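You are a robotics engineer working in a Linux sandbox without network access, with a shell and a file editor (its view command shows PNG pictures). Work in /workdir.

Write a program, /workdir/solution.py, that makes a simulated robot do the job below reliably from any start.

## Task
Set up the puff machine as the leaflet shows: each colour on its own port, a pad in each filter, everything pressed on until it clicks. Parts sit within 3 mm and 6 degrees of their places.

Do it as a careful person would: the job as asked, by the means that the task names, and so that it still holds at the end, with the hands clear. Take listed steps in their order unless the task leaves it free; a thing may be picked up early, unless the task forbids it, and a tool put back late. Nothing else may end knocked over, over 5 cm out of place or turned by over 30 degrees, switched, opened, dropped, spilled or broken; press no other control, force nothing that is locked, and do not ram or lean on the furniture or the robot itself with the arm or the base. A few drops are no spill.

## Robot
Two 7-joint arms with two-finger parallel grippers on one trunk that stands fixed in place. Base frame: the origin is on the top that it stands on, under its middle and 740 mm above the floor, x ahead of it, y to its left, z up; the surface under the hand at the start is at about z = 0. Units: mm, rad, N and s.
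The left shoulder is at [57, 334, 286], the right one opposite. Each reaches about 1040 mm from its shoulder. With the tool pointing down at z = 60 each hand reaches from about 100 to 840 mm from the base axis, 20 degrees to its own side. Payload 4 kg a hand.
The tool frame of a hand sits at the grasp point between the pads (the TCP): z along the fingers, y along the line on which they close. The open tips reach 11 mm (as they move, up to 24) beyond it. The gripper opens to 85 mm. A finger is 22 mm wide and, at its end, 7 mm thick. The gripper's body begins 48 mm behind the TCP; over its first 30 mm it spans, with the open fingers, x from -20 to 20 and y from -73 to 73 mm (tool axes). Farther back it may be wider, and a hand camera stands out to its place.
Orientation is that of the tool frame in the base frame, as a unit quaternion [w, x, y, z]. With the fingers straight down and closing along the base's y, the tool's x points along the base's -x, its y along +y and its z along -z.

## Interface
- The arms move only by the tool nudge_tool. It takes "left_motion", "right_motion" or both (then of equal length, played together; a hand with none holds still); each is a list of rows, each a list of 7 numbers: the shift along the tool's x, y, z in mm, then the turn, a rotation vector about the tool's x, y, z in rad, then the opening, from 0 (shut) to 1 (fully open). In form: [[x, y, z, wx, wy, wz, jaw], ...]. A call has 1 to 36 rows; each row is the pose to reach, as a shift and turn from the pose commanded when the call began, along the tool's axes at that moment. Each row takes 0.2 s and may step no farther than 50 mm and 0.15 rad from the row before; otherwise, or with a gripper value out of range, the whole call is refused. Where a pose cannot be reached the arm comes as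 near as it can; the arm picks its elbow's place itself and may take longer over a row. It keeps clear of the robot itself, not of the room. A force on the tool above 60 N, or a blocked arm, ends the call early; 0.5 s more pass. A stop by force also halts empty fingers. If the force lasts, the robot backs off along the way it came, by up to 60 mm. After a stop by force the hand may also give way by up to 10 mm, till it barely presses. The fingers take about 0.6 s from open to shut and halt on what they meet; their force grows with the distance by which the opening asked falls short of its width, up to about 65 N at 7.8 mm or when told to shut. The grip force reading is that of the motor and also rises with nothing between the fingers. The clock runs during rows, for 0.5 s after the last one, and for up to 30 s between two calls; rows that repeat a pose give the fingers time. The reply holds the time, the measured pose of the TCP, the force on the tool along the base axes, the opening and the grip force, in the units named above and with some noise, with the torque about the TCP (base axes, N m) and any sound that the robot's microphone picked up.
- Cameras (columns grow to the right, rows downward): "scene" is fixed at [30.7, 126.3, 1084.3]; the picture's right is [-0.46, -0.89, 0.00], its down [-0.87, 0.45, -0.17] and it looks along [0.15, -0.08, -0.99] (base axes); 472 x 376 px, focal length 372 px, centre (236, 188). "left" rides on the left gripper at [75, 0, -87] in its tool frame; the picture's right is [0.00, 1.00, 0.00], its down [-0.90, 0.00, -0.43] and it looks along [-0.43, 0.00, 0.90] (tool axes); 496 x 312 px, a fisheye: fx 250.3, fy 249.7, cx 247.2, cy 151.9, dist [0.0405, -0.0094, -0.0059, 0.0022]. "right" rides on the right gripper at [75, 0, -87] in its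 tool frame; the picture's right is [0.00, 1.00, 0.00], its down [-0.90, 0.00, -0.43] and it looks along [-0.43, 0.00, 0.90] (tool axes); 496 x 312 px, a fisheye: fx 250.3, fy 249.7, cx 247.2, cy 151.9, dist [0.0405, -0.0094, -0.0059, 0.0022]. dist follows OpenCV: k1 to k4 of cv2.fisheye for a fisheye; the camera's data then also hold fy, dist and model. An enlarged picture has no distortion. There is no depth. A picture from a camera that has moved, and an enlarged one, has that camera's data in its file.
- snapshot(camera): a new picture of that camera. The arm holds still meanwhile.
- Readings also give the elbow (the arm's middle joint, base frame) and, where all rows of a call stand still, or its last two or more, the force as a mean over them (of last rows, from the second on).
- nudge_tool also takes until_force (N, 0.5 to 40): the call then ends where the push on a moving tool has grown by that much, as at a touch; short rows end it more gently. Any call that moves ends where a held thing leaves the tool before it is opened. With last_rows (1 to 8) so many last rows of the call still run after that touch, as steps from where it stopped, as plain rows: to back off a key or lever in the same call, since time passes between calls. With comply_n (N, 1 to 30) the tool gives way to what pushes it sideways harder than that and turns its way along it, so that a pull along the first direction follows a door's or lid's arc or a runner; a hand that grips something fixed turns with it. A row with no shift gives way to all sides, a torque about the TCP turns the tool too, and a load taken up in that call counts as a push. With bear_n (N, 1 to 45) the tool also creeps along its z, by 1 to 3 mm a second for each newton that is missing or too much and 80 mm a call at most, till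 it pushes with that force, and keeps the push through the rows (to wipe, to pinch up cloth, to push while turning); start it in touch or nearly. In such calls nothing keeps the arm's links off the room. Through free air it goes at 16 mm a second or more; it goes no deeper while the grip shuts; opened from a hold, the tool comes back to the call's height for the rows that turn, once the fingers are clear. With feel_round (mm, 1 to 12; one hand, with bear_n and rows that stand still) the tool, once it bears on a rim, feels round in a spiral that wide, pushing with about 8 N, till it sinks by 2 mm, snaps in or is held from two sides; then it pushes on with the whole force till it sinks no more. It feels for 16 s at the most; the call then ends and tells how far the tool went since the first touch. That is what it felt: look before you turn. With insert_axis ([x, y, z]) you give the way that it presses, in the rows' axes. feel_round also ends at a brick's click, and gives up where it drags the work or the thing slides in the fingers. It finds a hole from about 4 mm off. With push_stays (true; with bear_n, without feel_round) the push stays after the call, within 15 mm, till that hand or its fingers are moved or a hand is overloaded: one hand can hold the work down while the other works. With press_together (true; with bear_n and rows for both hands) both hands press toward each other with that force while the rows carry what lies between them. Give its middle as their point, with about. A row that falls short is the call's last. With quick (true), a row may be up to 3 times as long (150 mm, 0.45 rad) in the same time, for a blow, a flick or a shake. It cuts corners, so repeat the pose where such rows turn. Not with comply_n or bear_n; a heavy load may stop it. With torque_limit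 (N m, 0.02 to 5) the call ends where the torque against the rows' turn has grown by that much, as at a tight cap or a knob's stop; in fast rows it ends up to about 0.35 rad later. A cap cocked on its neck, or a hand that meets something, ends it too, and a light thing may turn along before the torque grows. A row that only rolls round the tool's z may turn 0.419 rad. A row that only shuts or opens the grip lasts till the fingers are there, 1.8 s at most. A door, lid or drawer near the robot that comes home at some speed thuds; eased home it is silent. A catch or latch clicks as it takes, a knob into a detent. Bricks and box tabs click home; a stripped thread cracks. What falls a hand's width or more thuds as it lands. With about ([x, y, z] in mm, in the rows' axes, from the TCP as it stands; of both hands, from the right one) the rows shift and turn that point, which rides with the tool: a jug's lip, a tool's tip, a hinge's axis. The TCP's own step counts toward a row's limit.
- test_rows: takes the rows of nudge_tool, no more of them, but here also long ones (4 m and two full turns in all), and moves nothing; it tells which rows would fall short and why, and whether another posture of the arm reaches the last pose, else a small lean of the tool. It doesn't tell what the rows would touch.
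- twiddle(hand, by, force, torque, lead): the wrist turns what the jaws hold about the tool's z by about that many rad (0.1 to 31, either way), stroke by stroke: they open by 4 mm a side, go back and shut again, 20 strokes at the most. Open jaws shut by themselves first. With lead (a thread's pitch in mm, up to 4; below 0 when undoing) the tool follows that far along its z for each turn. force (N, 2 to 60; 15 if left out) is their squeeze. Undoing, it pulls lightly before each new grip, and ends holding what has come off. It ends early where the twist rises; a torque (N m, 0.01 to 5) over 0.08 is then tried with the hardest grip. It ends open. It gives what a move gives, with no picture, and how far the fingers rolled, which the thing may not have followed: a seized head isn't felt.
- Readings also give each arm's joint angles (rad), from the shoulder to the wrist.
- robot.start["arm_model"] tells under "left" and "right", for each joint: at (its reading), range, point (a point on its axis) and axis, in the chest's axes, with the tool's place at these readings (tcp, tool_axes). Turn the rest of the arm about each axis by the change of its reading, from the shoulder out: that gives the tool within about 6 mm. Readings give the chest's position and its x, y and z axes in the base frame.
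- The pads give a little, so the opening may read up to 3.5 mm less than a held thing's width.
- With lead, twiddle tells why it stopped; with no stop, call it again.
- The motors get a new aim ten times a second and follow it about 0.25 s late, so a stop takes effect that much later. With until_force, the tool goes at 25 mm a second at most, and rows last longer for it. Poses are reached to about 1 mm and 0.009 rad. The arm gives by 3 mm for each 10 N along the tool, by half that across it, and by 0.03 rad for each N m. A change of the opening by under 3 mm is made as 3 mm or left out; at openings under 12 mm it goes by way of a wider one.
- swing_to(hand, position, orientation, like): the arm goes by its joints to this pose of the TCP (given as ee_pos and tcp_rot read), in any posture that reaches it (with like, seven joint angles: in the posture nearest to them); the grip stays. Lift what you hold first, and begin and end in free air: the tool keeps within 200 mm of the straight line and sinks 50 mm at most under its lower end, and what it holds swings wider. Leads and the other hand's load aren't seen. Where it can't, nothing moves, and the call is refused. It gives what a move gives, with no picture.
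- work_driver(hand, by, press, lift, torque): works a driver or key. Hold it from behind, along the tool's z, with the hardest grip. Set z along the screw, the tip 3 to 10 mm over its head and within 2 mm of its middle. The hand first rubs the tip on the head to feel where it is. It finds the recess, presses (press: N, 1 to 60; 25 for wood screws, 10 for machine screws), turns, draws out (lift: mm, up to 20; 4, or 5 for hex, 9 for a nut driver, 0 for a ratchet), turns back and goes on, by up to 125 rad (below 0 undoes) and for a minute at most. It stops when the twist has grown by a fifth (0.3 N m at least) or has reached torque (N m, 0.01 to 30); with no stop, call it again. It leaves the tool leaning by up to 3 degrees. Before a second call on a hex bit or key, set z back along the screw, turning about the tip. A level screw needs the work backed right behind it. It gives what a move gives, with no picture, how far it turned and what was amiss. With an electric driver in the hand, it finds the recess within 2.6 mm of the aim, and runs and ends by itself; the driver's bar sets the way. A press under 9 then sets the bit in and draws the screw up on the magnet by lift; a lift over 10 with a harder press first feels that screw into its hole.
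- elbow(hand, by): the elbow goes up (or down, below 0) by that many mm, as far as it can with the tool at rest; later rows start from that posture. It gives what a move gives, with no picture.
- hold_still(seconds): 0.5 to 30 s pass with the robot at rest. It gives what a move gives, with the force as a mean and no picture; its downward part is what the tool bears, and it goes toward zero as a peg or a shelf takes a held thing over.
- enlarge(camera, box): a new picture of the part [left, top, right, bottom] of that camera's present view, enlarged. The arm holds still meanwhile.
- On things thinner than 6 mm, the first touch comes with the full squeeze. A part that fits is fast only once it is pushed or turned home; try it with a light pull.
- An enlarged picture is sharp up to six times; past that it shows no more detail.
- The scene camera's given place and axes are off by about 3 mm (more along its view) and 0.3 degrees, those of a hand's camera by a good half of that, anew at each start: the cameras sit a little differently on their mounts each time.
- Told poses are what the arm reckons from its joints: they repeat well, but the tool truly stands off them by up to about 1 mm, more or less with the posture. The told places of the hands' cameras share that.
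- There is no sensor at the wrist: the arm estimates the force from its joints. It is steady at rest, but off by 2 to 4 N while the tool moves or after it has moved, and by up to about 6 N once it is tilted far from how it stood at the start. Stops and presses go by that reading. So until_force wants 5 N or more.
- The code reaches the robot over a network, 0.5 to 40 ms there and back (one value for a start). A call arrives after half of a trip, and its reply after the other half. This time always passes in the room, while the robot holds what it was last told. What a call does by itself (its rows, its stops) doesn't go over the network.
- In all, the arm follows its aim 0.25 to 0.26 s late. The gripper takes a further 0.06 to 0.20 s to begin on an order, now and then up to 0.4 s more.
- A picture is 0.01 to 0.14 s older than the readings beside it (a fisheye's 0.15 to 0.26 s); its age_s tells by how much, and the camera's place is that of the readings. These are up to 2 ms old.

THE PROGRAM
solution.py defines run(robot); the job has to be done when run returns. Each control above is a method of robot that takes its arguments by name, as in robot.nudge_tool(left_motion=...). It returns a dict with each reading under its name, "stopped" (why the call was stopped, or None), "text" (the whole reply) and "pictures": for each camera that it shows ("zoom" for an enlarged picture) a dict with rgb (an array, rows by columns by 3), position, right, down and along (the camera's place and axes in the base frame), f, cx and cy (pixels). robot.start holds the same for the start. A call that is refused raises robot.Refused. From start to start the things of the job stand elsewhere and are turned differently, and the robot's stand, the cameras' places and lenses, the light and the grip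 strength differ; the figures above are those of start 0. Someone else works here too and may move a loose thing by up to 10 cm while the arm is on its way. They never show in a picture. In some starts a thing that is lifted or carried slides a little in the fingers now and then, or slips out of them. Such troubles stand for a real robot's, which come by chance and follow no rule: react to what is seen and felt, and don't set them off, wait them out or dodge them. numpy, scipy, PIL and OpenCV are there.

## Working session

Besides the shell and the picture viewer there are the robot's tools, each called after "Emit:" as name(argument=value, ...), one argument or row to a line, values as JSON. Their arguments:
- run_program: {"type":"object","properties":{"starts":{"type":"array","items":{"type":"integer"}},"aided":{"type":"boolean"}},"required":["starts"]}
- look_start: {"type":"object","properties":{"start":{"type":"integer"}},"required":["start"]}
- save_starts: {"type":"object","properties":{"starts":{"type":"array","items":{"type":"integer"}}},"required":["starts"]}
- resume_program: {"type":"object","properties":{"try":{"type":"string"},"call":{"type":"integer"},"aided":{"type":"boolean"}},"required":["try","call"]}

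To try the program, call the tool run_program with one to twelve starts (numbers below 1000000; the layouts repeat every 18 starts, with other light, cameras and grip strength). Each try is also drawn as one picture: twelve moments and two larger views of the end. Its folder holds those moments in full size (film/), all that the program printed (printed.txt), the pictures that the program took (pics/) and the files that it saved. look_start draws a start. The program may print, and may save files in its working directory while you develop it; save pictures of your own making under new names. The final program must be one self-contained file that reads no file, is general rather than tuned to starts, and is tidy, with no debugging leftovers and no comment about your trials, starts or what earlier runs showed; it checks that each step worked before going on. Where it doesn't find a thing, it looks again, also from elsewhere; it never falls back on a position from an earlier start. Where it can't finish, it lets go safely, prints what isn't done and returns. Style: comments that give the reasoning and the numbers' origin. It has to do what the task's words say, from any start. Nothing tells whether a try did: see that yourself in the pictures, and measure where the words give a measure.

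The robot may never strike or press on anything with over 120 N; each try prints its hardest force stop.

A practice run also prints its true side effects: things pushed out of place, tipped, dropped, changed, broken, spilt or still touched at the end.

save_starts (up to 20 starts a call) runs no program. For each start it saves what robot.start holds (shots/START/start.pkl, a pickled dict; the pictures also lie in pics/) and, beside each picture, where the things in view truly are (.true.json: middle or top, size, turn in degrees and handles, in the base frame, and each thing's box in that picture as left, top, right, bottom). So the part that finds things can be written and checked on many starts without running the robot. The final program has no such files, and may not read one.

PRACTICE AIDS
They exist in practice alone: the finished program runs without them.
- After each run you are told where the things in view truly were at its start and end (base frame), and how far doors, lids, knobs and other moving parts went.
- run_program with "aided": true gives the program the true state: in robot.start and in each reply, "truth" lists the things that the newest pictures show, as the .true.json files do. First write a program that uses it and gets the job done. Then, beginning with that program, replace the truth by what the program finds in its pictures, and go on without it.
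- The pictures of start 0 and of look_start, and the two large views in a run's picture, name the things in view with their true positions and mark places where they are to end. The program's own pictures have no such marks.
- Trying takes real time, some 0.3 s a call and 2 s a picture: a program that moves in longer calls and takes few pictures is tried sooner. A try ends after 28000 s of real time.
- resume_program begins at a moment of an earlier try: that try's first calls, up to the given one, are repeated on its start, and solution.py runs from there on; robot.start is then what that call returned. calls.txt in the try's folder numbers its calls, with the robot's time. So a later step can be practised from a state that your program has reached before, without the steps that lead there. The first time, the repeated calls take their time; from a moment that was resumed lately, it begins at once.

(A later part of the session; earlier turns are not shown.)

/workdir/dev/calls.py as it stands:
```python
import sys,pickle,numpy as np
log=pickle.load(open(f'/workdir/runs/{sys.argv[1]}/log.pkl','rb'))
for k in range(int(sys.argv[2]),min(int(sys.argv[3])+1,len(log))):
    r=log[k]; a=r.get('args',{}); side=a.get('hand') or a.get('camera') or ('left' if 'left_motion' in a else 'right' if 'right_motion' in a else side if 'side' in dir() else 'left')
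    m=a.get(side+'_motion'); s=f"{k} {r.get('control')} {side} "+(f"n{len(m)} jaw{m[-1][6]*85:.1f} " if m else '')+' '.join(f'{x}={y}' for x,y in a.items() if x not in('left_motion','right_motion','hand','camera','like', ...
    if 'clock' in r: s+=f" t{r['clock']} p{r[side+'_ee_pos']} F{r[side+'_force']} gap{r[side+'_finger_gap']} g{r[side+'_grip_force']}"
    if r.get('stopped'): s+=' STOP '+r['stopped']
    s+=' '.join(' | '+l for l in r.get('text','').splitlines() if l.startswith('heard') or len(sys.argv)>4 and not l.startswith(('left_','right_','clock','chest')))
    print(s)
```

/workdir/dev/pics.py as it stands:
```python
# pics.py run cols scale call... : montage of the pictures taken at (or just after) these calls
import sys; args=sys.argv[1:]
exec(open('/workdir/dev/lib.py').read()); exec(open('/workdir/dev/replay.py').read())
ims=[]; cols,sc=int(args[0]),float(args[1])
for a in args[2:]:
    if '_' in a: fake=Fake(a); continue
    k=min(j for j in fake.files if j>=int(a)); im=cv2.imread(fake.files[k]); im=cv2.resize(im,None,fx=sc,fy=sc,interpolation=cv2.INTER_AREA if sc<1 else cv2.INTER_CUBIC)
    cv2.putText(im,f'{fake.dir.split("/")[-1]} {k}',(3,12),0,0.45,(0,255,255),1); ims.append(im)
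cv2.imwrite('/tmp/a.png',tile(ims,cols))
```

```bash
cd /workdir; for n in 1 2 3 5; do echo $n $(ls -lt --time-style=+%H:%M:%S runs/018_start$n/pics | awk 'NR==2{print $6} END{print $6}') $(ls runs/018_start$n/pics/*.png | wc -l) $(stat -c %y runs/018_start$n/film.png | cut -c12-19); done; python dev/calls.py 018_start1 257 268 v | cut -c1-260; python dev/pics.py 4 0.75 018_start1 259 267 018_start5 356 359 362 371 018_start3 305 309
```

```text
1 00:00:00 00:00:00 110 00:00:00
2 00:00:00 00:00:00 85 00:00:00
3 00:00:00 00:00:00 83 00:00:00
5 00:00:00 00:00:00 117 00:00:00
257 nudge_tool right n17 jaw0.0  t452.7 p[266.0, 26.3, 181.3] F[1.2, -1.1, 0.3] gap51.7 g47.9 | right joints allow a turn about the tool's z of: [2.094, -5.934]
258 hold_still right  t453.7 p[266.3, 25.3, 181.4] F[0.1, -0.8, 0.1] gap51.7 g47.1
259 enlarge right  | 1.81 times; it has an f, cx and cy of its own
260 nudge_tool right n3 jaw0.0  t455.1 p[267.9, 25.0, 113.6] F[0.2, -0.7, 1.1] gap51.7 g47.9 | right joints allow a turn about the tool's z of: [2.269, -5.934]
261 nudge_tool right n1 jaw0.0  t455.8 p[267.3, 24.5, 109.7] F[0.6, -2.0, 12.3] gap51.7 g47.9 | right joints allow a turn about the tool's z of: [2.269, -5.76]
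262 nudge_tool right n1 jaw0.0 until_force=8.0 t456.7 p[267.4, 24.6, 110.5] F[0.7, -0.9, 6.1] gap51.7 g48.0 STOP stopped in row 1 (right hand): the force on the tool changed by as much as was asked; the commanded pose now lies on the row's line, as far along a
263 nudge_tool right n1 jaw0.0 bear_n=10.0 feel_round=4 insert_axis=[0.5070496386622397, -0.004494957682154854, 0.8619051335778943] t473.4 p[267.5, 26.3, 109.9] F[-1.8, -2.3, 8.6] gap51.7 g47.4 | right joints allow a turn about the tool's z of: [2.269, -5.934]
264 nudge_tool right n3 jaw0.0  t474.5 p[267.8, 26.4, 137.1] F[0.2, -0.3, 0.6] gap51.7 g47.8 | right joints allow a turn about the tool's z of: [2.269, -5.934]
265 nudge_tool right n1 jaw0.0  t475.3 p[268.7, 24.8, 180.8] F[-0.3, 1.3, -0.9] gap51.7 g48.1 | right joints allow a turn about the tool's z of: [2.094, -5.934]
266 hold_still right  t476.3 p[268.5, 24.7, 180.5] F[-0.1, 1.4, -1.1] gap51.7 g47.6
267 enlarge right  | 1.83 times; it has an f, cx and cy of its own
268 nudge_tool right n3 jaw0.0  t477.6 p[268.0, 24.6, 113.9] F[-0.5, -0.7, 1.3] gap51.7 g47.8 | right joints allow a turn about the tool's z of: [2.269, -5.934]
```

View /tmp/a.png

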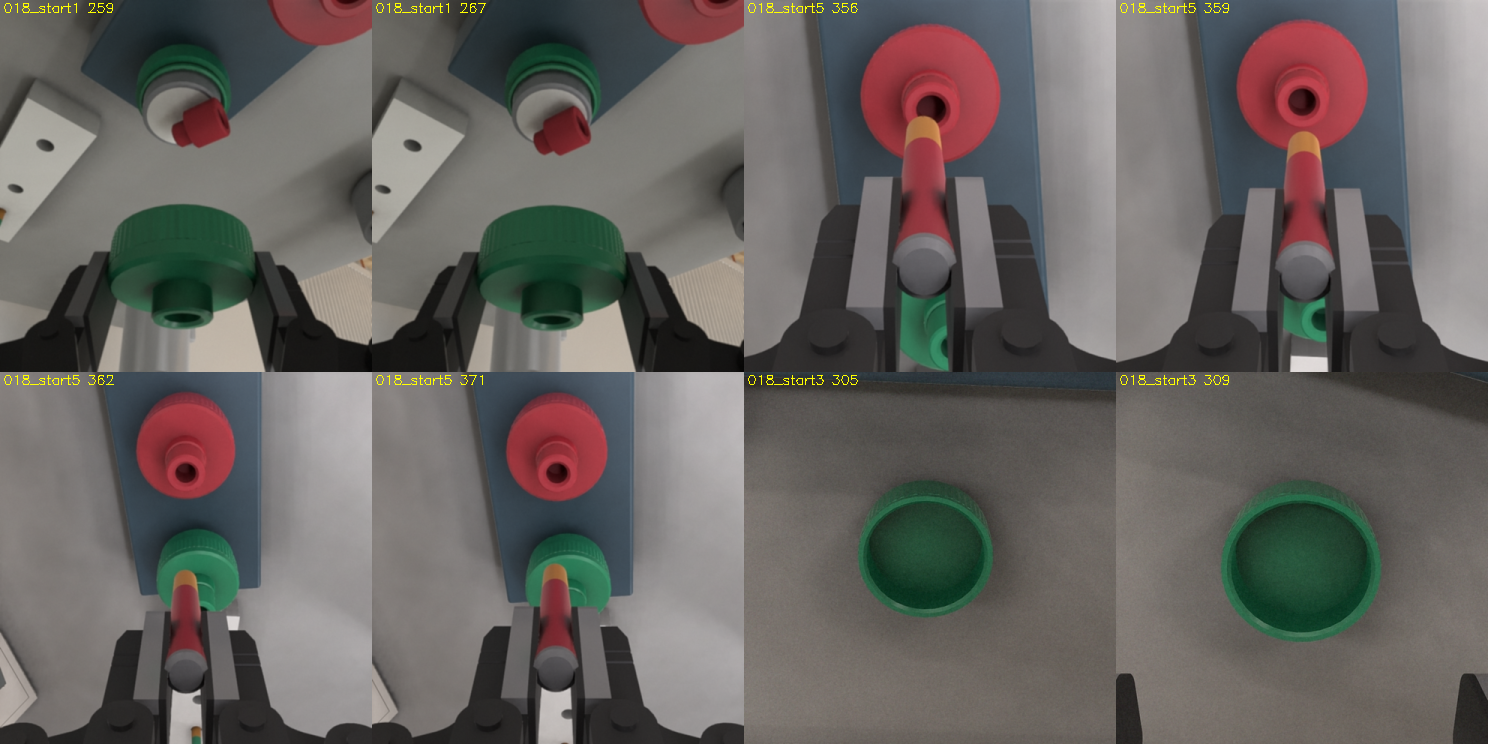

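```bash
cd /workdir; wc -l src/*.py dev/*.py; ls runs | tail -30
```

```text
    66 src/a_head.py
    91 src/b_shapes.py
   104 src/c_solids.py
   186 src/d_arm.py
    86 src/e_view.py
   205 src/f_fixtures.py
   365 src/g_parts.py
   237 src/h_scene.py
   253 src/i_survey.py
   169 src/j_grips.py
   351 src/k_job.py
   101 dev/base0.py
     4 dev/build.py
     9 dev/calls.py
    17 dev/caselib.py
    17 dev/cases.py
    38 dev/d1.py
    38 dev/dimfit.py
    19 dev/dims.py
    32 dev/fit0.py
    34 dev/g1.py
    24 dev/grab.py
    26 dev/ik1.py
    14 dev/k0.py
    42 dev/lib.py
    12 dev/m.py
    19 dev/mont.py
     9 dev/pics.py
    30 dev/replay.py
    21 dev/state.py
     4 dev/sub.py
    10 dev/t0.py
    17 dev/t1.py
    21 dev/t2.py
    12 dev/t3.py
    11 dev/t4.py
    16 dev/t5.py
    18 dev/t6.py
    14 dev/x_elbow.py
    29 dev/x_log.py
    24 dev/x_pano.py
    60 dev/x_run.py
    12 dev/x_survey.py
  2867 total
004_start0
005_start0
006_start0
007_start0
008_start0
009_start0
010_start0
010_start13
010_start2
011_start13
011_start2
012_start1
013_start2
013_start3
013_start4
013_start5
013_start6
013_start8
014_start0
014_start5
015_start1
015_start2
015_start3
015_start5
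016_start0
017_start0
018_start1
018_start2
018_start3
018_start5
```

```bash
cd /workdir; cat src/a_head.py src/b_shapes.py src/c_solids.py
```

```text
"""Sets up the puff machine as its leaflet shows.

The leaflet's steps: a filter cup on each coloured port, a pad in each cup, a cover on each
cup, a seal in each cover, an e-cigarette in each seal, and the flow tube on the white port.

Every part is a body of revolution, so its pose is a foot point and an axis (pointing up once
it is fitted), and its turn about that axis is free. The program surveys the table with the
hand cameras, calibrates them on the machine's ports, and then for each part: fits its model
to enlarged pictures, plans a grip that is clear of everything both on the table and on the
machine, measures the part in the fingers together with its socket, presses it on until it
snaps and looks at the result. Units: mm, rad, N; base frame unless said otherwise.
"""
import dataclasses
import functools
import itertools

import cv2
import numpy as np
from scipy import ndimage
from scipy.spatial.transform import Rotation

EX, EY, EZ = np.eye(3)


class Trouble(Exception):
    """A step did not work; the text says what was seen or felt."""


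class Lost(Trouble):
    """A part was looked for all over the table in vain."""


def unit(v):
    v = np.asarray(v, float)
    return v / np.maximum(np.linalg.norm(v, axis=-1, keepdims=True), 1e-9)


def turn(vector):
    return Rotation.from_rotvec(vector).as_matrix()


def level(azimuth):
    return np.array([np.cos(azimuth), np.sin(azimuth), 0.0])


def angle(a, b):
    return float(np.arccos(np.clip(unit(a) @ unit(b), -1, 1)))


def apart(a, b):
    """Distance of two points as seen from above."""
    return float(np.hypot(a[0] - b[0], a[1] - b[1]))


def frame_of(axis):
    """A rotation whose z is the axis and whose y is level."""
    y = np.cross(EZ, axis)
    y = unit(y) if np.linalg.norm(y) > 1e-6 else EY
    return np.column_stack([np.cross(y, axis), y, axis])


def shortest_turn(a, b):
    """The smallest rotation that takes direction a to direction b."""
    about = np.cross(a, b)
    about = unit(about) if np.linalg.norm(about) > 1e-6 else frame_of(a)[:, 1]
    return turn(about * angle(a, b))


# ---------------------------------------------------------------- what the things look like

class Shape:
    """A body of revolution.

    outline: (radius, height) corners from the axis at the foot round to the axis at the top.
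    marks: those rings that show as clear edges inside the silhouette.
    drums: (radius, from, to) cylinders that enclose it, for clearances.
    painted: the cylinders that have its red, green or white colour, if not all do.
    """
    CELL = 0.1

    def __init__(self, outline, marks, drums, painted=None):
        self.outline, self.drums, self.painted = np.array(outline, float), drums, painted or drums
        self.radius, self.length = self.outline.max(axis=0)
        self.solid = np.zeros((int(self.length / self.CELL) + 4, int(self.radius / self.CELL) + 3), np.uint8)
        cv2.fillPoly(self.solid, [np.round(self.outline / self.CELL + (0, 1)).astype(np.int32)], 1)
        rings = sorted({ring for ring in outline if ring[0] > 0} | set(marks))
        points = []
        for r, h in rings:
            count = int(20 + 2.2 * r)
            points += [(r, h, 2 * np.pi * (k + 0.5) / count, (r, h) in marks) for k in range(count)]
        self.rings = np.array(points)
        # Outer walls show as straight edges where the view grazes them.
        self.walls = np.array([(r0, h) for (r0, h0), (r1, h1) in zip(outline, outline[1:])
                               if r0 == r1 > 0 and h1 - h0 > 3 for h in np.arange(h0 + 1, h1 - 0.5, 1.5)])

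    def contains(self, points):
        column = (np.hypot(points[..., 0], points[..., 1]) / self.CELL + 0.5).astype(int)
        row = (points[..., 2] / self.CELL + 1.5).astype(int)
        return self.solid[np.clip(row, 0, len(self.solid) - 1), np.minimum(column, self.solid.shape[1] - 1)] > 0

    def edges(self, eye):
        """Edges seen from the eye (all in the shape's own frame).

        Gives their points, their directions across edge and view (outward on the silhouette),
        and which of them lie on the silhouette.
        """
        r, h, around, marked = self.rings.T
        points = np.column_stack([r * np.cos(around), r * np.sin(around), h])
        along = np.column_stack([-np.sin(around), np.cos(around), 0 * h])
        r, h = self.walls.T
        off_axis = np.hypot(eye[0], eye[1])
        r, h = r[r < off_axis - 3], h[r < off_axis - 3]
        for side in (-1, 1):
            around = np.arctan2(eye[1], eye[0]) + side * np.arccos(r / off_axis)
            points = np.vstack([points, np.column_stack([r * np.cos(around), r * np.sin(around), h])])
            along = np.vstack([along, np.tile(EZ, (len(r), 1))])
            marked = np.r_[marked, np.ones(len(r))]
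        to_eye = unit(eye - points)
        across = unit(np.cross(along, to_eye))
        steps = np.r_[0:2:0.4, 2:12:1.0, 12:60:2.5]
        front, behind = [], []
        for side in (-0.25, 0.25):
            beside = (points + side * across)[:, None]
            front.append(self.contains(beside + steps[2:, None] * to_eye[:, None]).any(axis=1))
            behind.append(self.contains(beside - steps[:, None] * to_eye[:, None]).any(axis=1))
        free = [~(f | b) for f, b in zip(front, behind)]
        outer = free[0] != free[1]
        keep = outer | ((marked > 0) & ~(front[0] & front[1]))
        across[free[0]] *= -1
        return points[keep], across[keep], outer[keep]

    def lowest(self, axis):
        """Height of its lowest point over the foot when it points along the axis."""
        return float((self.outline[:, 1] * axis[2] - self.outline[:, 0] * np.hypot(*axis[:2])).min())


# All measured on calibrated, enlarged pictures and checked against the finger gap.
SHAPES = {
    "cup": Shape([(0, 0), (5.3, 0), (5.9, 0.6), (5.9, 12), (23.3, 12), (24.95, 13.6), (24.95, 23.2), (22.5, 23.2),
                  (22.5, 28.1), (21.4, 29), (20.1, 29), (20.1, 23.9), (0, 23.9)],
                 [(20.1, 29), (3, 23.9), (22.5, 26.2), (5.3, 0)], [(6, 0, 12), (25, 12, 23), (22.5, 23, 29)]),
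    "pad": Shape([(0, 0), (19.2, 0), (19.95, 0.7), (19.95, 12.8), (19, 14), (0, 14)],
                 [(17.5, 14), (17.5, 0)], [(20, 0, 14)], painted=[(17.5, 13.9, 14)]),
    "cover": Shape([(0, 14), (22.9, 14), (22.9, 0), (26.15, 0), (26.15, 17), (24.3, 19), (10.5, 19),
                    (10.5, 28.3), (9.9, 29), (7.3, 29), (6.3, 27.8), (6.3, 19), (0, 19)],
                   [(6.3, 27.8), (10.5, 28.3), (22.9, 0)], [(26.4, 0, 19), (10.6, 19, 29)]),
    "seal": Shape([(0, 0), (5.2, 0), (5.9, 0.75), (5.9, 9), (9.42, 9), (9.42, 24.4), (8.75, 25), (5.5, 25),
                   (4.45, 24), (4.45, 11), (0, 11)],
                  [(4.45, 24)], [(6, 0, 9), (9.5, 9, 25)]),
    "e-cigarette": Shape([(0, 0), (3.65, 0), (4.2, 0.7), (4.2, 103.3), (3.65, 104), (0, 104)],
                         [(4.2, 28.3), (4.2, 100.5)], [(4.3, 0, 104)], painted=[(4.2, 28.3, 100.5)]),
    "flow tube": Shape([(0, 0), (5.3, 0), (5.9, 0.6), (5.9, 12), (10.87, 12), (10.87, 22), (10.05, 22), (10.05, 82),
                        (10.87, 82), (10.87, 91), (10, 92), (0, 92)],
                       [(10, 92), (10.87, 82), (10.05, 22)], [(6, 0, 12), (11, 12, 92)]),
    "port": Shape([(0, 0), (15.9, 0), (15.9, 13), (14.9, 14), (7.35, 14), (6.15, 12.8), (6.15, 2), (0, 2)],
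                  [(6.15, 12.8)], [(16, 0, 14)]),
}


# ---------------------------------------------------------------- room taken up by things and arms

def box(low, high, origin=np.zeros(3), axes=np.eye(3), round_=False):
    """A solid between two corners in the given frame; a round one is a drum about its z."""
    low, high = np.array(low, float), np.array(high, float)
    return origin + axes @ (low + high) / 2, axes, (high - low) / 2, round_


def drum(radius, low, high, origin=np.zeros(3), axes=np.eye(3)):
    return box((-radius, -radius, low), (radius, radius, high), origin, axes, True)


def rod(start, end, radius):
    return drum(radius, 0, np.linalg.norm(end - start), start, frame_of(unit(end - start)))


def moved(solids, origin, axes):
    return [(origin + axes @ middle, axes @ own, half, round_) for middle, own, half, round_ in solids]


class Space:
    """Solids to measure distances to."""

    def __init__(self, solids):
        self.middle, self.axes, self.half, self.round = (np.array(column) for column in zip(*solids))

    def _distances(self, points, which):
        local = np.abs((points[None] - self.middle[which, None]) @ self.axes[which])
        out = local - self.half[which, None]
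        round_ = self.round[which]
        out[round_, :, 0] = np.hypot(local[round_, :, 0], local[round_, :, 1]) - self.half[which][round_, :1]
        out[round_, :, 1] = -1e3
        return np.linalg.norm(np.maximum(out, 0), axis=2) + np.minimum(out.max(axis=2), 0)

    def distance(self, points, cap):
        """Each point's distance to the nearest solid (below 0 inside), at most cap."""
        middle = points.mean(axis=0, keepdims=True)
        spread = np.linalg.norm(points - middle, axis=1).max()
        near = np.flatnonzero(self._distances(middle, np.arange(len(self.half)))[:, 0] < spread + cap)
        if len(near) == 0:
            return np.full(len(points), float(cap))
        return np.minimum(self._distances(points, near).min(axis=0), cap)

    def hides(self, points, eye):
        """Which of the points lie behind a solid as seen from the eye."""
        start = (points[None] - self.middle[:, None]) @ self.axes
        way = (eye - points)[None] @ self.axes
        way[np.abs(way) < 1e-6] = 1e-6
        half = self.half[:, None]
        first, last = np.sort([(-half - start) / way, (half - start) / way], axis=0)
        first, last = np.maximum(first.max(axis=2), 0), np.minimum(last.min(axis=2), 1)
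        # A drum is met if the stretch through its box comes near enough to its axis.
        nearest = np.clip(-(start * way)[..., :2].sum(axis=2) / (way[..., :2] ** 2).sum(axis=2), first, last)
        off_axis = np.linalg.norm((start + nearest[..., None] * way)[..., :2], axis=2)
        return ((first < last) & (~self.round[:, None] | (off_axis < half[..., 0]))).any(axis=0)


def skin(solids, spacing):
    """Points on the surfaces of the solids."""
    points = []
    for middle, axes, half, round_ in solids:
        ticks = [np.linspace(-h, h, int(np.ceil(2 * h / spacing)) + 1) for h in half]
        local = np.array(list(itertools.product(*ticks)))
        local = local[(np.abs(local) >= half - 1e-6).any(axis=1)]
        if round_:
            off_axis = np.maximum(np.hypot(local[:, 0], local[:, 1]), 1e-6)
            local[:, :2] *= (np.abs(local[:, :2]).max(axis=1) / off_axis)[:, None]
        points.append(middle + local @ axes.T)
    return np.vstack(points)


def tip_reach(gap):
    """How far the tips stand beyond the TCP: they ride on 57.5 mm links, 11 mm out when open."""
    return np.sqrt(57.5 ** 2 - (gap / 2 - 5.7) ** 2) - 33


@functools.lru_cache(maxsize=None)
def gripper(gap):
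    """Fingers and body in the tool frame, as measured on side views of a hand."""
    w, e = gap / 2, tip_reach(gap)
    fingers, body = [], []
    for mirror in (np.eye(3), np.diag([1.0, -1, 1])):
        fingers += [box((-11, w, e - 7), (11, w + 7.5, e), axes=mirror),
                    box((-11, w, e - 41), (11, w + 13.5, e - 7), axes=mirror)]
        body += [box((-15, w - 2, e - 62), (15, w + 34, e - 41), axes=mirror),
                 box((-20, max(w - 20, 0), e - 80), (20, min(w + 48, 76), e - 62), axes=mirror)]
    body += [box((-20, -66 - w / 4, -100), (20, 66 + w / 4, min(e - 80, -60))),
             box((-20, -28, -60), (20, 28, -48)), drum(39, -180, -100),
             box((35, -16, -130), (98, 16, -80)), box((-56, -16, -124), (-30, 16, -81)),
             box((35, -46, -178), (80, 46, -128))]
    return fingers, body


@functools.lru_cache(maxsize=None)
def gripper_skin(gap):
    fingers, body = gripper(gap)
    return skin(fingers, 5.5), skin(body, 15)


# The robot's own fixed parts: the two arm columns and the camera mast, which leans backward.
ROBOT_BASE = [drum(52, 0, 340, np.array([60.0, 330, 0])), drum(52, 0, 340, np.array([60.0, -330, 0])),
              drum(48, 0, 70), drum(62, 70, 130), drum(30, 130, 600)]
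```

```bash
cd /workdir; cat src/d_arm.py src/e_view.py
```

```text
# ---------------------------------------------------------------- the arms

DOWN = np.diag([-1.0, 1, -1])
UPPER_ARM, FOREARM, WRIST = 420.8, 314.4, 309.5     # link lengths out of robot.start["arm_model"]
JOINT_LIMITS = np.array([3.05, 2.2, 3.05, 2.53, 3.05, 2.04, 3.05])    # from the same
FULL_GAP = 85.0
CAMERA = np.array([75.0, 0, -87])                   # in the tool frame; columns: right, down, along
CAMERA_AXES = np.column_stack([EY, (-0.902, 0, -0.432), (-0.432, 0, 0.902)])


def about_z(angles):
    return turn(np.multiply.outer(angles, EZ))


def about_y(angles):
    return turn(np.multiply.outer(angles, EY))


class Hand:
    """One arm with its gripper and camera. A pose is a TCP position with the tool's axes.

    The joints turn about z, y, z, y, z, y, z. Postures are planned with the elbow upright over
    the line from shoulder to wrist (third joint at zero).
    """

    def __init__(self, robot, readings, side):
        self.robot, self.readings, self.side = robot, readings, side
        self.outward = 1 if side == "left" else -1
        self.shoulder = np.array([60, 330 * self.outward, 285.8])
        self.signs = np.array([-1, 1, 1, 1, 1, 1, 1] if side == "left" else [1, 1, -1, 1, -1, 1, -1])
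        self.opening = FULL_GAP
        self.camera_error = np.zeros(6)     # shift and turn of the camera from its told place
        self.colour_cast = np.ones(3)
        self.load = None                    # the held thing, in the tool frame
        self.hold = None                    # how it was meant to be held
        self.snapped = False

    def reading(self, name):
        return np.array(self.readings[f"{self.side}_{name}"], float)

    @property
    def pose(self):
        w, x, y, z = self.reading("tcp_rot")
        return self.reading("ee_pos"), Rotation.from_quat([x, y, z, w]).as_matrix()

    @property
    def gap(self):
        return float(self.reading("finger_gap"))

    @property
    def angles(self):
        return self.reading("joint angles") * self.signs

    @property
    def filled(self):
        """Whether the fingers have something as wide as the hold between them."""
        least = max((self.hold.opening + self.hold.gap) / 2, self.hold.gap - 4.5)
        return least < self.gap < self.hold.width + 2.5 and self.reading("grip_force") > 3

    def joints(self, positions, axes):
        """Joint angles for poses, and a cost that is infinite out of reach and grows near limits."""
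        wrist = positions - WRIST * axes[..., 2] - self.shoulder
        span = np.linalg.norm(wrist, axis=-1)
        bend = np.arccos(np.clip((span ** 2 - UPPER_ARM ** 2 - FOREARM ** 2) / (2 * UPPER_ARM * FOREARM), -1, 1))
        heading = np.arctan2(wrist[..., 1], wrist[..., 0])
        lift = (np.arccos(wrist[..., 2] / span)
                - np.arctan2(FOREARM * np.sin(bend), UPPER_ARM + FOREARM * np.cos(bend)))
        rest = np.swapaxes(about_z(heading) @ about_y(lift + bend), -1, -2) @ axes * (-1, -1, 1)
        angles = np.stack([heading, lift, 0 * lift, bend, np.arctan2(rest[..., 1, 2], rest[..., 0, 2]),
                           np.arccos(np.clip(rest[..., 2, 2], -1, 1)),
                           np.arctan2(rest[..., 2, 1], -rest[..., 2, 0])], axis=-1)
        # Inside the joints' ranges, and away from a stretched elbow or a straight wrist.
        low = np.array([-2.2, -1.0, -1, 0.35, -2.0, 0.4, -2.9])
        high = np.array([2.2, 1.9, 1, 2.47, 2.0, 1.98, 2.9])
        room = np.minimum(angles - low, high - angles)
        across = np.maximum(-self.outward * (wrist + self.shoulder)[..., 1] - 150, 0)    # into the other arm's room
        cost = (np.maximum(1 - room / 0.3, 0) ** 2).sum(axis=-1) + (across / 80) ** 2
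        return angles, np.where(room.min(axis=-1) < 0, np.inf, cost)

    def forward(self, angles):
        """Elbow, wrist, TCP and tool axes at the given joint angles."""
        t = np.moveaxis(angles, -1, 0)
        axes = about_z(t[0]) @ about_y(t[1])
        elbow = self.shoulder + UPPER_ARM * axes[..., 2]
        axes = axes @ about_z(t[2]) @ about_y(t[3])
        wrist = elbow + FOREARM * axes[..., 2]
        axes = axes @ about_z(t[4]) @ about_y(t[5]) @ about_z(t[6]) * (-1, -1, 1)
        return elbow, wrist, wrist + WRIST * axes[..., 2], axes

    def drift(self, poses):
        """The joint angles that the arm will truly have at each of the poses in turn.

        It turns its joints as little as it can, so a roll of the tool makes the elbow creep round.
        """
        angles = self.angles
        for position, axes in poses:
            for _ in range(3):
                _, _, positions, frames = self.forward(np.vstack([angles + 1e-5 * np.eye(7), angles]))
                twists = Rotation.from_matrix(np.vstack([frames[:7], [axes]]) @ frames[7].T).as_rotvec()
                moves = np.column_stack([np.vstack([positions[:7], position]) - positions[7], 300 * twists])
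                angles = angles + np.linalg.lstsq(moves[:7].T / 1e-5, moves[7], rcond=1e-3)[0]
            yield angles

    def solids(self, angles=None):
        """The room that arm and gripper take up, now or at the given joint angles."""
        elbow, wrist, position, axes = self.forward(self.angles if angles is None else angles)
        fingers, body = gripper(round(self.gap))
        return moved(fingers + body, position, axes) + [
            rod(self.shoulder, elbow, 60), rod(elbow, wrist, 55),
            drum(48, -WRIST - 50, -180, position, axes), drum(65, -65, 65, elbow)]

    def solids_in_own_view(self):
        """Fingers and knuckles; the rest of the hand is behind its camera."""
        fingers, body = gripper(round(self.gap))
        return moved(fingers + body[:6], *self.pose)

    def call(self, control, **arguments):
        reply = getattr(self.robot, control)(**arguments)
        self.readings.update({name: value for name, value in reply.items() if name != "pictures"})
        heard = " ".join(line for line in reply["text"].splitlines() if line.startswith("heard"))
        self.snapped |= "snap" in heard or "click" in heard
        return reply

    def follow(self, poses, stride=45.0, **options):
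        """Moves through the poses on straight stretches. Returns why it was stopped, or None."""
        steps, (position, axes) = [], self.pose
        for next_position, next_axes in poses:
            twist = Rotation.from_matrix(axes.T @ next_axes).as_rotvec()
            count = int(np.ceil(max(np.linalg.norm(next_position - position) / stride,
                                    np.linalg.norm(twist) / 0.12, 1e-6)))
            steps += [(position + (next_position - position) * k / count, axes @ turn(twist * k / count))
                      for k in range(1, count + 1)]
            position, axes = next_position, next_axes
        while steps:
            # Rows count from the measured pose, so each call also takes out the last one's error.
            position, axes = self.pose
            rows = []
            while steps and len(rows) < 36:
                row = np.r_[axes.T @ (steps[0][0] - position), Rotation.from_matrix(axes.T @ steps[0][1]).as_rotvec()]
                step = row - (rows[-1] if rows else 0)
                excess = max(np.linalg.norm(step[:3]) / 49.5, np.linalg.norm(step[3:]) / 0.148)
                if rows and excess > 1:
                    break
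                if excess > 4:
                    return "fell short"
                rows.append(row - step * (1 - 1 / excess) if excess > 1 else row)
                if excess <= 1:
                    steps.pop(0)
            motion = [[*map(float, row), self.opening / FULL_GAP] for row in rows]
            stopped = self.call("nudge_tool", **{f"{self.side}_motion": motion}, **options)["stopped"]
            if stopped:
                return stopped
            if steps and np.linalg.norm(self.pose[0] - position - axes @ rows[-1][:3]) > 30:
                return "fell short"
        return None

    def arc(self, start, end):
        """Poses from one set of joint angles to another with all joints turning evenly."""
        _, _, positions, axes = self.forward(np.linspace(start, end, 200))
        twists = Rotation.from_matrix(np.swapaxes(axes[:-1], 1, 2) @ axes[1:]).magnitude()
        rows = np.r_[0, np.cumsum(np.maximum(np.linalg.norm(np.diff(positions, axis=0), axis=1) / 43, twists / 0.115))]
        shares = np.interp(np.linspace(0, rows[-1], int(rows[-1]) + 2), rows, np.linspace(0, 1, 200))
        return start + shares[1:, None] * (end - start)

    def go(self, position, axes, **options):
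        return self.follow([(position, axes)], **options)

    def shift(self, way, **options):
        position, axes = self.pose
        return self.go(position + way, axes, **options)

    def set_opening(self, opening):
        self.opening = float(np.clip(opening, 0, FULL_GAP))
        self.call("nudge_tool", **{f"{self.side}_motion": [[0, 0, 0, 0, 0, 0, self.opening / FULL_GAP]]})

    def swing(self, position, axes):
        """Goes by the joints into the planned posture. Tells whether it did."""
        x, y, z, w = Rotation.from_matrix(axes).as_quat()
        like = self.joints(position, axes)[0] * self.signs
        try:
            return not self.call("swing_to", hand=self.side, position=position.tolist(),
                                 orientation=[float(w), float(x), float(y), float(z)], like=like.tolist())["stopped"]
        except self.robot.Refused:
            return False


# ---------------------------------------------------------------- pictures

class View:
    """A picture with its camera. Pixel k spans k..k+1, as in the robot's camera data."""

    def __init__(self, picture, hand, robot_solids):
        self.picture, self.hand, self.robot_solids = picture, hand, robot_solids
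        self.f = np.array([picture["f"], picture.get("fy", picture["f"])])
        self.centre = np.array([picture["cx"], picture["cy"]])
        self.size = np.array(picture["rgb"].shape[1::-1])
        self.fisheye = np.array(picture["dist"]) if "dist" in picture else None
        self.correct(hand.camera_error)
        self.balance(hand.colour_cast)

    def correct(self, error):
        told = np.column_stack([self.picture[name] for name in ("right", "down", "along")])
        self.eye = self.picture["position"] + told @ error[:3]
        self.axes = told @ turn(error[3:])

    def balance(self, cast):
        raw = cv2.GaussianBlur(self.picture["rgb"].astype(np.float32), (0, 0), 0.8)
        rgb = raw / cast.astype(np.float32)
        # A channel that is clipped at 255 is truly brighter: as bright as the brightest, on white.
        self.rgb = rgb + np.clip((raw - 244) / 8, 0, 1) * (rgb.max(axis=2, keepdims=True) - rgb)

    def _bent(self, off_axis):
        return off_axis * np.polyval(np.r_[self.fisheye[::-1], 1], off_axis ** 2)

    def project(self, points):
        local = (points - self.eye) @ self.axes
        if self.fisheye is None:
            return self.centre + self.f * local[..., :2] / np.maximum(local[..., 2:], 1e-3)
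        radius = np.maximum(np.hypot(local[..., :1], local[..., 1:2]), 1e-9)
        # Past 75 degrees, beyond the picture's corners, the lens polynomial would fold back.
        bent = self._bent(np.minimum(np.arctan2(radius, local[..., 2:]), 1.3))
        return self.centre + self.f * local[..., :2] * bent / radius

    def rays(self, pixels):
        flat = (np.asarray(pixels, float) - self.centre) / self.f
        if self.fisheye is not None:
            bent, grid = np.maximum(np.linalg.norm(flat, axis=-1, keepdims=True), 1e-9), np.linspace(0, 1.3, 200)
            flat = flat / bent * np.tan(np.interp(bent, self._bent(grid), grid))
        return unit(np.concatenate([flat, np.ones_like(flat[..., :1])], axis=-1) @ self.axes.T)

    def at_height(self, pixels, height):
        rays = self.rays(pixels)
        return self.eye + rays * (height - self.eye[2]) / np.minimum(rays[..., 2:], -0.05)

    def frames(self, points, border=2):
        pixels = self.project(points)
        return ((pixels > border) & (pixels < self.size - border)).all(axis=-1)

    def sample(self, image, points):
        """The image's values where the points (rows by columns by 3) fall; 0 outside."""
        pixels = (self.project(points) - 0.5).astype(np.float32)
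        return cv2.remap(image, pixels, None, cv2.INTER_LINEAR)

    def free(self):
        return self.clear_of(self.robot_solids)

    def clear_of(self, solids):
        """1 where the picture shows none of the solids, else 0 (judged on every third pixel)."""
        grid = np.stack(np.meshgrid(*(np.arange(1.5, n, 3) for n in self.size)), axis=-1)
        hidden = Space(solids).hides(self.eye + 2500 * self.rays(grid).reshape(-1, 3), self.eye)
        hidden = cv2.dilate(hidden.reshape(grid.shape[:2]).astype(np.uint8), np.ones((3, 3)))
        return 1 - cv2.resize(hidden, tuple(self.size), interpolation=cv2.INTER_NEAREST).astype(np.float32)


def tint(rgb, colour):
    """How strongly balanced pixels show a colour, whatever their brightness; grey gives 0 or less."""
    r, g, b = np.moveaxis(rgb, -1, 0)
    if colour == "red":         # wood and tan have more green than blue
        return (r - g - 1.5 * np.maximum(g - b, 0)) / (r + 12)
    if colour == "green":
        return (g - np.maximum(r, b)) / (g + 12)
    return (np.minimum(g, b) - r - 2 * np.maximum(g - b, 0)) / (g + 12)


def lightness(rgb, window):
    """Log of how much whiter each pixel is than most of the window round it."""
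    grey = rgb.min(axis=2)
    ground = cv2.medianBlur(np.clip(grey, 0, 255).astype(np.uint8), window)
    return np.log((grey + 4) / (ground + np.float32(4)))
```

```bash
cd /workdir; cat src/f_fixtures.py
```

```text
# ---------------------------------------------------------------- machine, blocks and leaflet

MACHINE = np.array([117.5, 45, 42])         # half length, half width, height
BLOCK = np.array([105, 26, 24])
BLOCK_HOLES = (-90, -70, -45, 0, 45, 70, 90)    # four of these, by which way round it lies
# The leaflet is an A3 board that leans back by 30 degrees; its frame sits at its lower edge.
BOARD = np.array([210, 297])
BOARD_AXES = np.column_stack([EX, (0, 0.5, 0.866), (0, -0.866, 0.5)])


class Fixture:
    """A large thing that stays on the table, at a place (x, y, yaw)."""

    def __init__(self, kind, place):
        self.kind, self.place = kind, np.array(place, float)
        self.origin, self.axes = np.r_[place[:2], 0], about_z(place[2])
        self.size = (MACHINE if kind == "machine" else BLOCK).astype(float)
        self.top = float(self.size[2])

    def carries(self, point):
        """Whether its flat top is under the point."""
        return self.kind != "leaflet" and bool((np.abs((point - self.origin) @ self.axes)[:2] < self.size[:2]).all())

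    def corners(self):
        """Points on the table that it surely covers."""
        xs, ys = ((-200, 200), (0, 150)) if self.kind == "leaflet" else np.outer(self.size[:2], (-1, 1))
        return self.origin + np.array(list(itertools.product(xs, ys, [0]))) @ self.axes.T

    def solids(self):
        local = [box(self.size * (-1, -1, 0), self.size)]
        if self.kind == "machine":          # the tabs that it is screwed down by
            local.append(box((-self.size[0] - 11, -24, 0), (self.size[0] + 11, 24, 5)))
        if self.kind == "leaflet":          # board and stand, with spare room: it is placed less exactly
            local = [box((-216, 0, -12), (216, 303, 6), axes=BOARD_AXES), box((-216, 80, 0), (216, 195, 130))]
        return moved(local, self.origin, self.axes)


def table_grid(cell):
    """Points of the table's plane as far as the arms reach, x down the rows."""
    x, y = np.meshgrid(np.arange(-100, 1150, cell), np.arange(-900, 900, cell), indexing="ij")
    return np.dstack([x, y, 0 * x])


def mosaic(views, images, points, masks=None):
    """The mean of what the views show at the points; near views count most."""
    total, weight = 0, 1e-9
    for k, (view, image) in enumerate(zip(views, images)):
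        seen = view.sample(view.free if masks is None else masks[k], points) > 0.99
        seen = seen * 300 / np.linalg.norm(points - view.eye, axis=-1)
        total, weight = total + seen ** 2 * view.sample(image, points), weight + seen ** 2
    return (total / weight).astype(np.float32)


def rim(half_x, half_y, grown, spacing):
    """Points round a rectangle, pushed outward by grown; their order doesn't depend on that."""
    xs, ys = (np.linspace(-half + 4, half - 4, int(2 * half / spacing) + 1) for half in (half_x, half_y))
    return np.array([(x, side * (half_y + grown), 0) for x in xs for side in (-1, 1)]
                    + [(side * (half_x + grown), y, 0) for y in ys for side in (-1, 1)])


def face(half_x, half_y, spacing):
    return np.array([(x, y, 0) for x in np.arange(-half_x + 4, half_x - 3, spacing)
                     for y in np.arange(-half_y + 4, half_y - 3, spacing)])


def scan(views, images, inside, outside, yaws, cell, masks=None):
    """For each yaw and table cell: how much more the images show inside a pattern than outside."""
    grid = table_grid(cell)
    points = np.vstack([inside, outside])
    weights = np.r_[np.full(len(inside), 1 / len(inside)), np.full(len(outside), -1 / len(outside))]
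    reach = int(np.hypot(points[:, 0], points[:, 1]).max() / cell) + 2
    scores = np.zeros((len(yaws), *grid.shape[:2]), np.float32)
    heights = points[:, 2].round()
    for height in np.unique(heights):
        layer = mosaic(views, images, grid + height * EZ, masks)
        for k, yaw in enumerate(yaws):
            kernel = np.zeros((2 * reach + 1, 2 * reach + 1), np.float32)
            cells = np.round(points[heights == height] @ about_z(yaw).T / cell).astype(int) + reach
            np.add.at(kernel, (cells[:, 0], cells[:, 1]), weights[heights == height])
            scores[k] += cv2.filter2D(layer, -1, kernel, borderType=cv2.BORDER_CONSTANT)
    return scores, grid


def best_place(scores, grid, yaws):
    k, row, column = np.unravel_index(scores.argmax(), scores.shape)
    return np.r_[grid[row, column, :2], yaws[k]], float(scores.max())


def settle_outline(views, images, place, outline, widths, most):
    """Shifts and turns a place till the images step down across its outline, ever more sharply.

    outline(grown) gives its points; a step counts up to most. Returns the place and the mean step.
    """
    steps = np.array(list(itertools.product((0, -0.5, 0.5, -1, 1), repeat=3)))
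    for width in widths:
        pairs = np.array([outline(-width), outline(width)])
        tried = place + steps * width * (1, 1, 1 / np.hypot(pairs[..., 0], pairs[..., 1]).max())
        inner, outer = (points @ np.swapaxes(about_z(tried[:, 2]), 1, 2) + tried[:, None] * (1, 1, 0)
                        for points in pairs)
        total, count = 0, 1e-9
        for view, image in zip(views, images):
            seen = np.minimum(view.sample(view.free, inner), view.sample(view.free, outer)).min(axis=0) > 0.99
            step = np.clip(view.sample(image, inner) - view.sample(image, outer), -most / 4, most)
            total, count = total + (step * seen).sum(axis=1), count + seen.sum()
        place = tried[np.argmax(total)]
    return place, float(np.max(total) / count)


def find_machine(views):
    """The slate-blue box and its three ports by colour, or None."""
    blue = [np.clip(tint(view.rgb, "blue"), 0, 0.2) for view in views]
    yaws, top = np.radians(np.arange(0, 180, 4)), MACHINE[2] * EZ
    scores, grid = scan(views, blue, face(*MACHINE[:2], 5) + top, rim(*MACHINE[:2], 20, 5) + top, yaws, 5)
    place, score = best_place(scores, grid, yaws)
    if score < 0.05:
        return None
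    place, _ = settle_outline(views, blue, place, lambda grown: rim(*MACHINE[:2], grown, 8) + top, (8, 5, 3), 0.2)
    machine = Fixture("machine", place)
    tops = machine.origin + (np.mgrid[-110:110:1.0, -35:35:1.0, 55:56].reshape(3, 220, 70).T @ machine.axes.T)
    ring = cv2.circle(np.zeros((33, 33), np.float32), (16, 16), 11, 1, 8)
    ports = {}
    for colour in ("red", "green", "white"):
        images = [lightness(view.rgb, 31) if colour == "white" else tint(view.rgb, colour) for view in views]
        shown = cv2.filter2D(mosaic(views, images, tops), -1, ring / ring.sum(), borderType=cv2.BORDER_CONSTANT)
        if shown.max() < 0.1:
            return None
        ports[colour] = tops[np.unravel_index(shown.argmax(), shown.shape)] * (1, 1, 0) + top
    return machine, ports


def find_leaflet(views, machine):
    """The one large slanted face that is full of print, or None."""
    greys = [view.rgb.mean(axis=2) + 5 for view in views]
    paper = [cv2.morphologyEx(grey, cv2.MORPH_CLOSE, np.ones((15, 15))) for grey in greys]
    ink = [np.clip(1 - grey / blank - 0.08, 0, 0.25) for grey, blank in zip(greys, paper)]
    masks = [view.clear_of(view.robot_solids + machine.solids()) for view in views]

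    def on_board(points):
        points = (points + BOARD[1] / 2 * EY) @ BOARD_AXES.T
        return np.column_stack([points[:, :2], np.maximum(points[:, 2], 0)])

    def outline(grown, spacing=14):
        return on_board(rim(BOARD[0], BOARD[1] / 2, grown, spacing))

    inside = on_board(face(BOARD[0], BOARD[1] / 2, 36))
    inside = np.vstack([inside, inside + 12 * EX, inside + 24 * EX])
    yaws = np.radians(np.arange(0, 360, 6))
    scores, grid = scan(views, ink, inside, np.vstack([outline(25, 36), outline(50, 36)]), yaws, 10, masks)
    for k, yaw in enumerate(yaws):      # it is there to be read: its face is toward the machine
        scores[k][(machine.origin - grid) @ about_z(yaw)[:, 1] > -50] = 0
    place, score = best_place(scores, grid, yaws)
    if score < 0.015:
        return None
    place, _ = settle_outline(views, [np.log(blank) for blank in paper], place, outline,
                              (24, 24, 16, 16, 10, 6, 4, 3), 0.2)
    return Fixture("leaflet", place)


def block_outline(grown):
    return rim(*BLOCK[:2], grown, 6) + BLOCK[2] * EZ


def find_blocks(views, others):
    """Long pale tops, at most two."""
    solids = [solid for other in others for solid in other.solids()]
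    masks = [view.clear_of(view.robot_solids + solids) for view in views]
    pale = [np.clip(lightness(view.rgb, 71), -0.05, 0.25) for view in views]
    yaws = np.radians(np.arange(0, 180, 4))
    scores, grid = scan(views, pale, face(*BLOCK[:2], 4) + BLOCK[2] * EZ, block_outline(12), yaws, 4, masks)
    blocks = []
    for _ in range(6):
        place, score = best_place(scores, grid, yaws)
        if score < 0.08 or len(blocks) == 2:
            break
        place, step = settle_outline(views, [np.log(view.rgb.min(axis=2) + 4) for view in views], place,
                                     block_outline, (6, 4, 3, 2), 0.3)
        block = Fixture("block", place)
        scores[:, (np.abs((grid - block.origin) @ block.axes)[..., :2] < BLOCK[:2] + (70, 25)).all(axis=-1)] = 0
        if step > 0.1:
            blocks.append(block)
    return blocks


def find_table(views, fixtures, known):
    """Goes outward from known points on the table to its edges; gives two opposite corners.

    The table is a plain rectangle square to the machine. At its edge, whether a wall or a drop
    lies beyond, the shade steps by 8 % and more along a straight line; on its top by under 3 %.
    """
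    axes, solids = fixtures[0].axes[:, :2], [solid for fixture in fixtures for solid in fixture.solids()]
    masks = [view.clear_of(view.robot_solids + solids) for view in views]
    bounds = np.array([(known @ axes).min(axis=0), (known @ axes).max(axis=0)])
    corners = bounds.copy()
    for end, k in itertools.product((0, 1), repeat=2):
        outward = bounds[end, k] + (2 * end - 1) * np.arange(-8, 500, 4.0)
        points = outward[:, None, None] * axes[:, k] + np.arange(*bounds[:, 1 - k], 20)[:, None] * axes[:, 1 - k]
        shades = np.ma.hstack([np.ma.array(np.log(view.sample(view.rgb, points) + 5),
                                           mask=np.dstack([view.sample(mask, points) < 0.99] * 3))
                               for view, mask in zip(views, masks)])
        steps = np.abs(shades[4:] - shades[:-4]).max(axis=2)
        plain = (np.ma.median(steps, axis=1).filled(1) < 0.035) & (steps.count(axis=1) > 12)
        corners[end, k] = outward[2 + np.cumprod(plain).sum()]
    return corners @ axes.T
```

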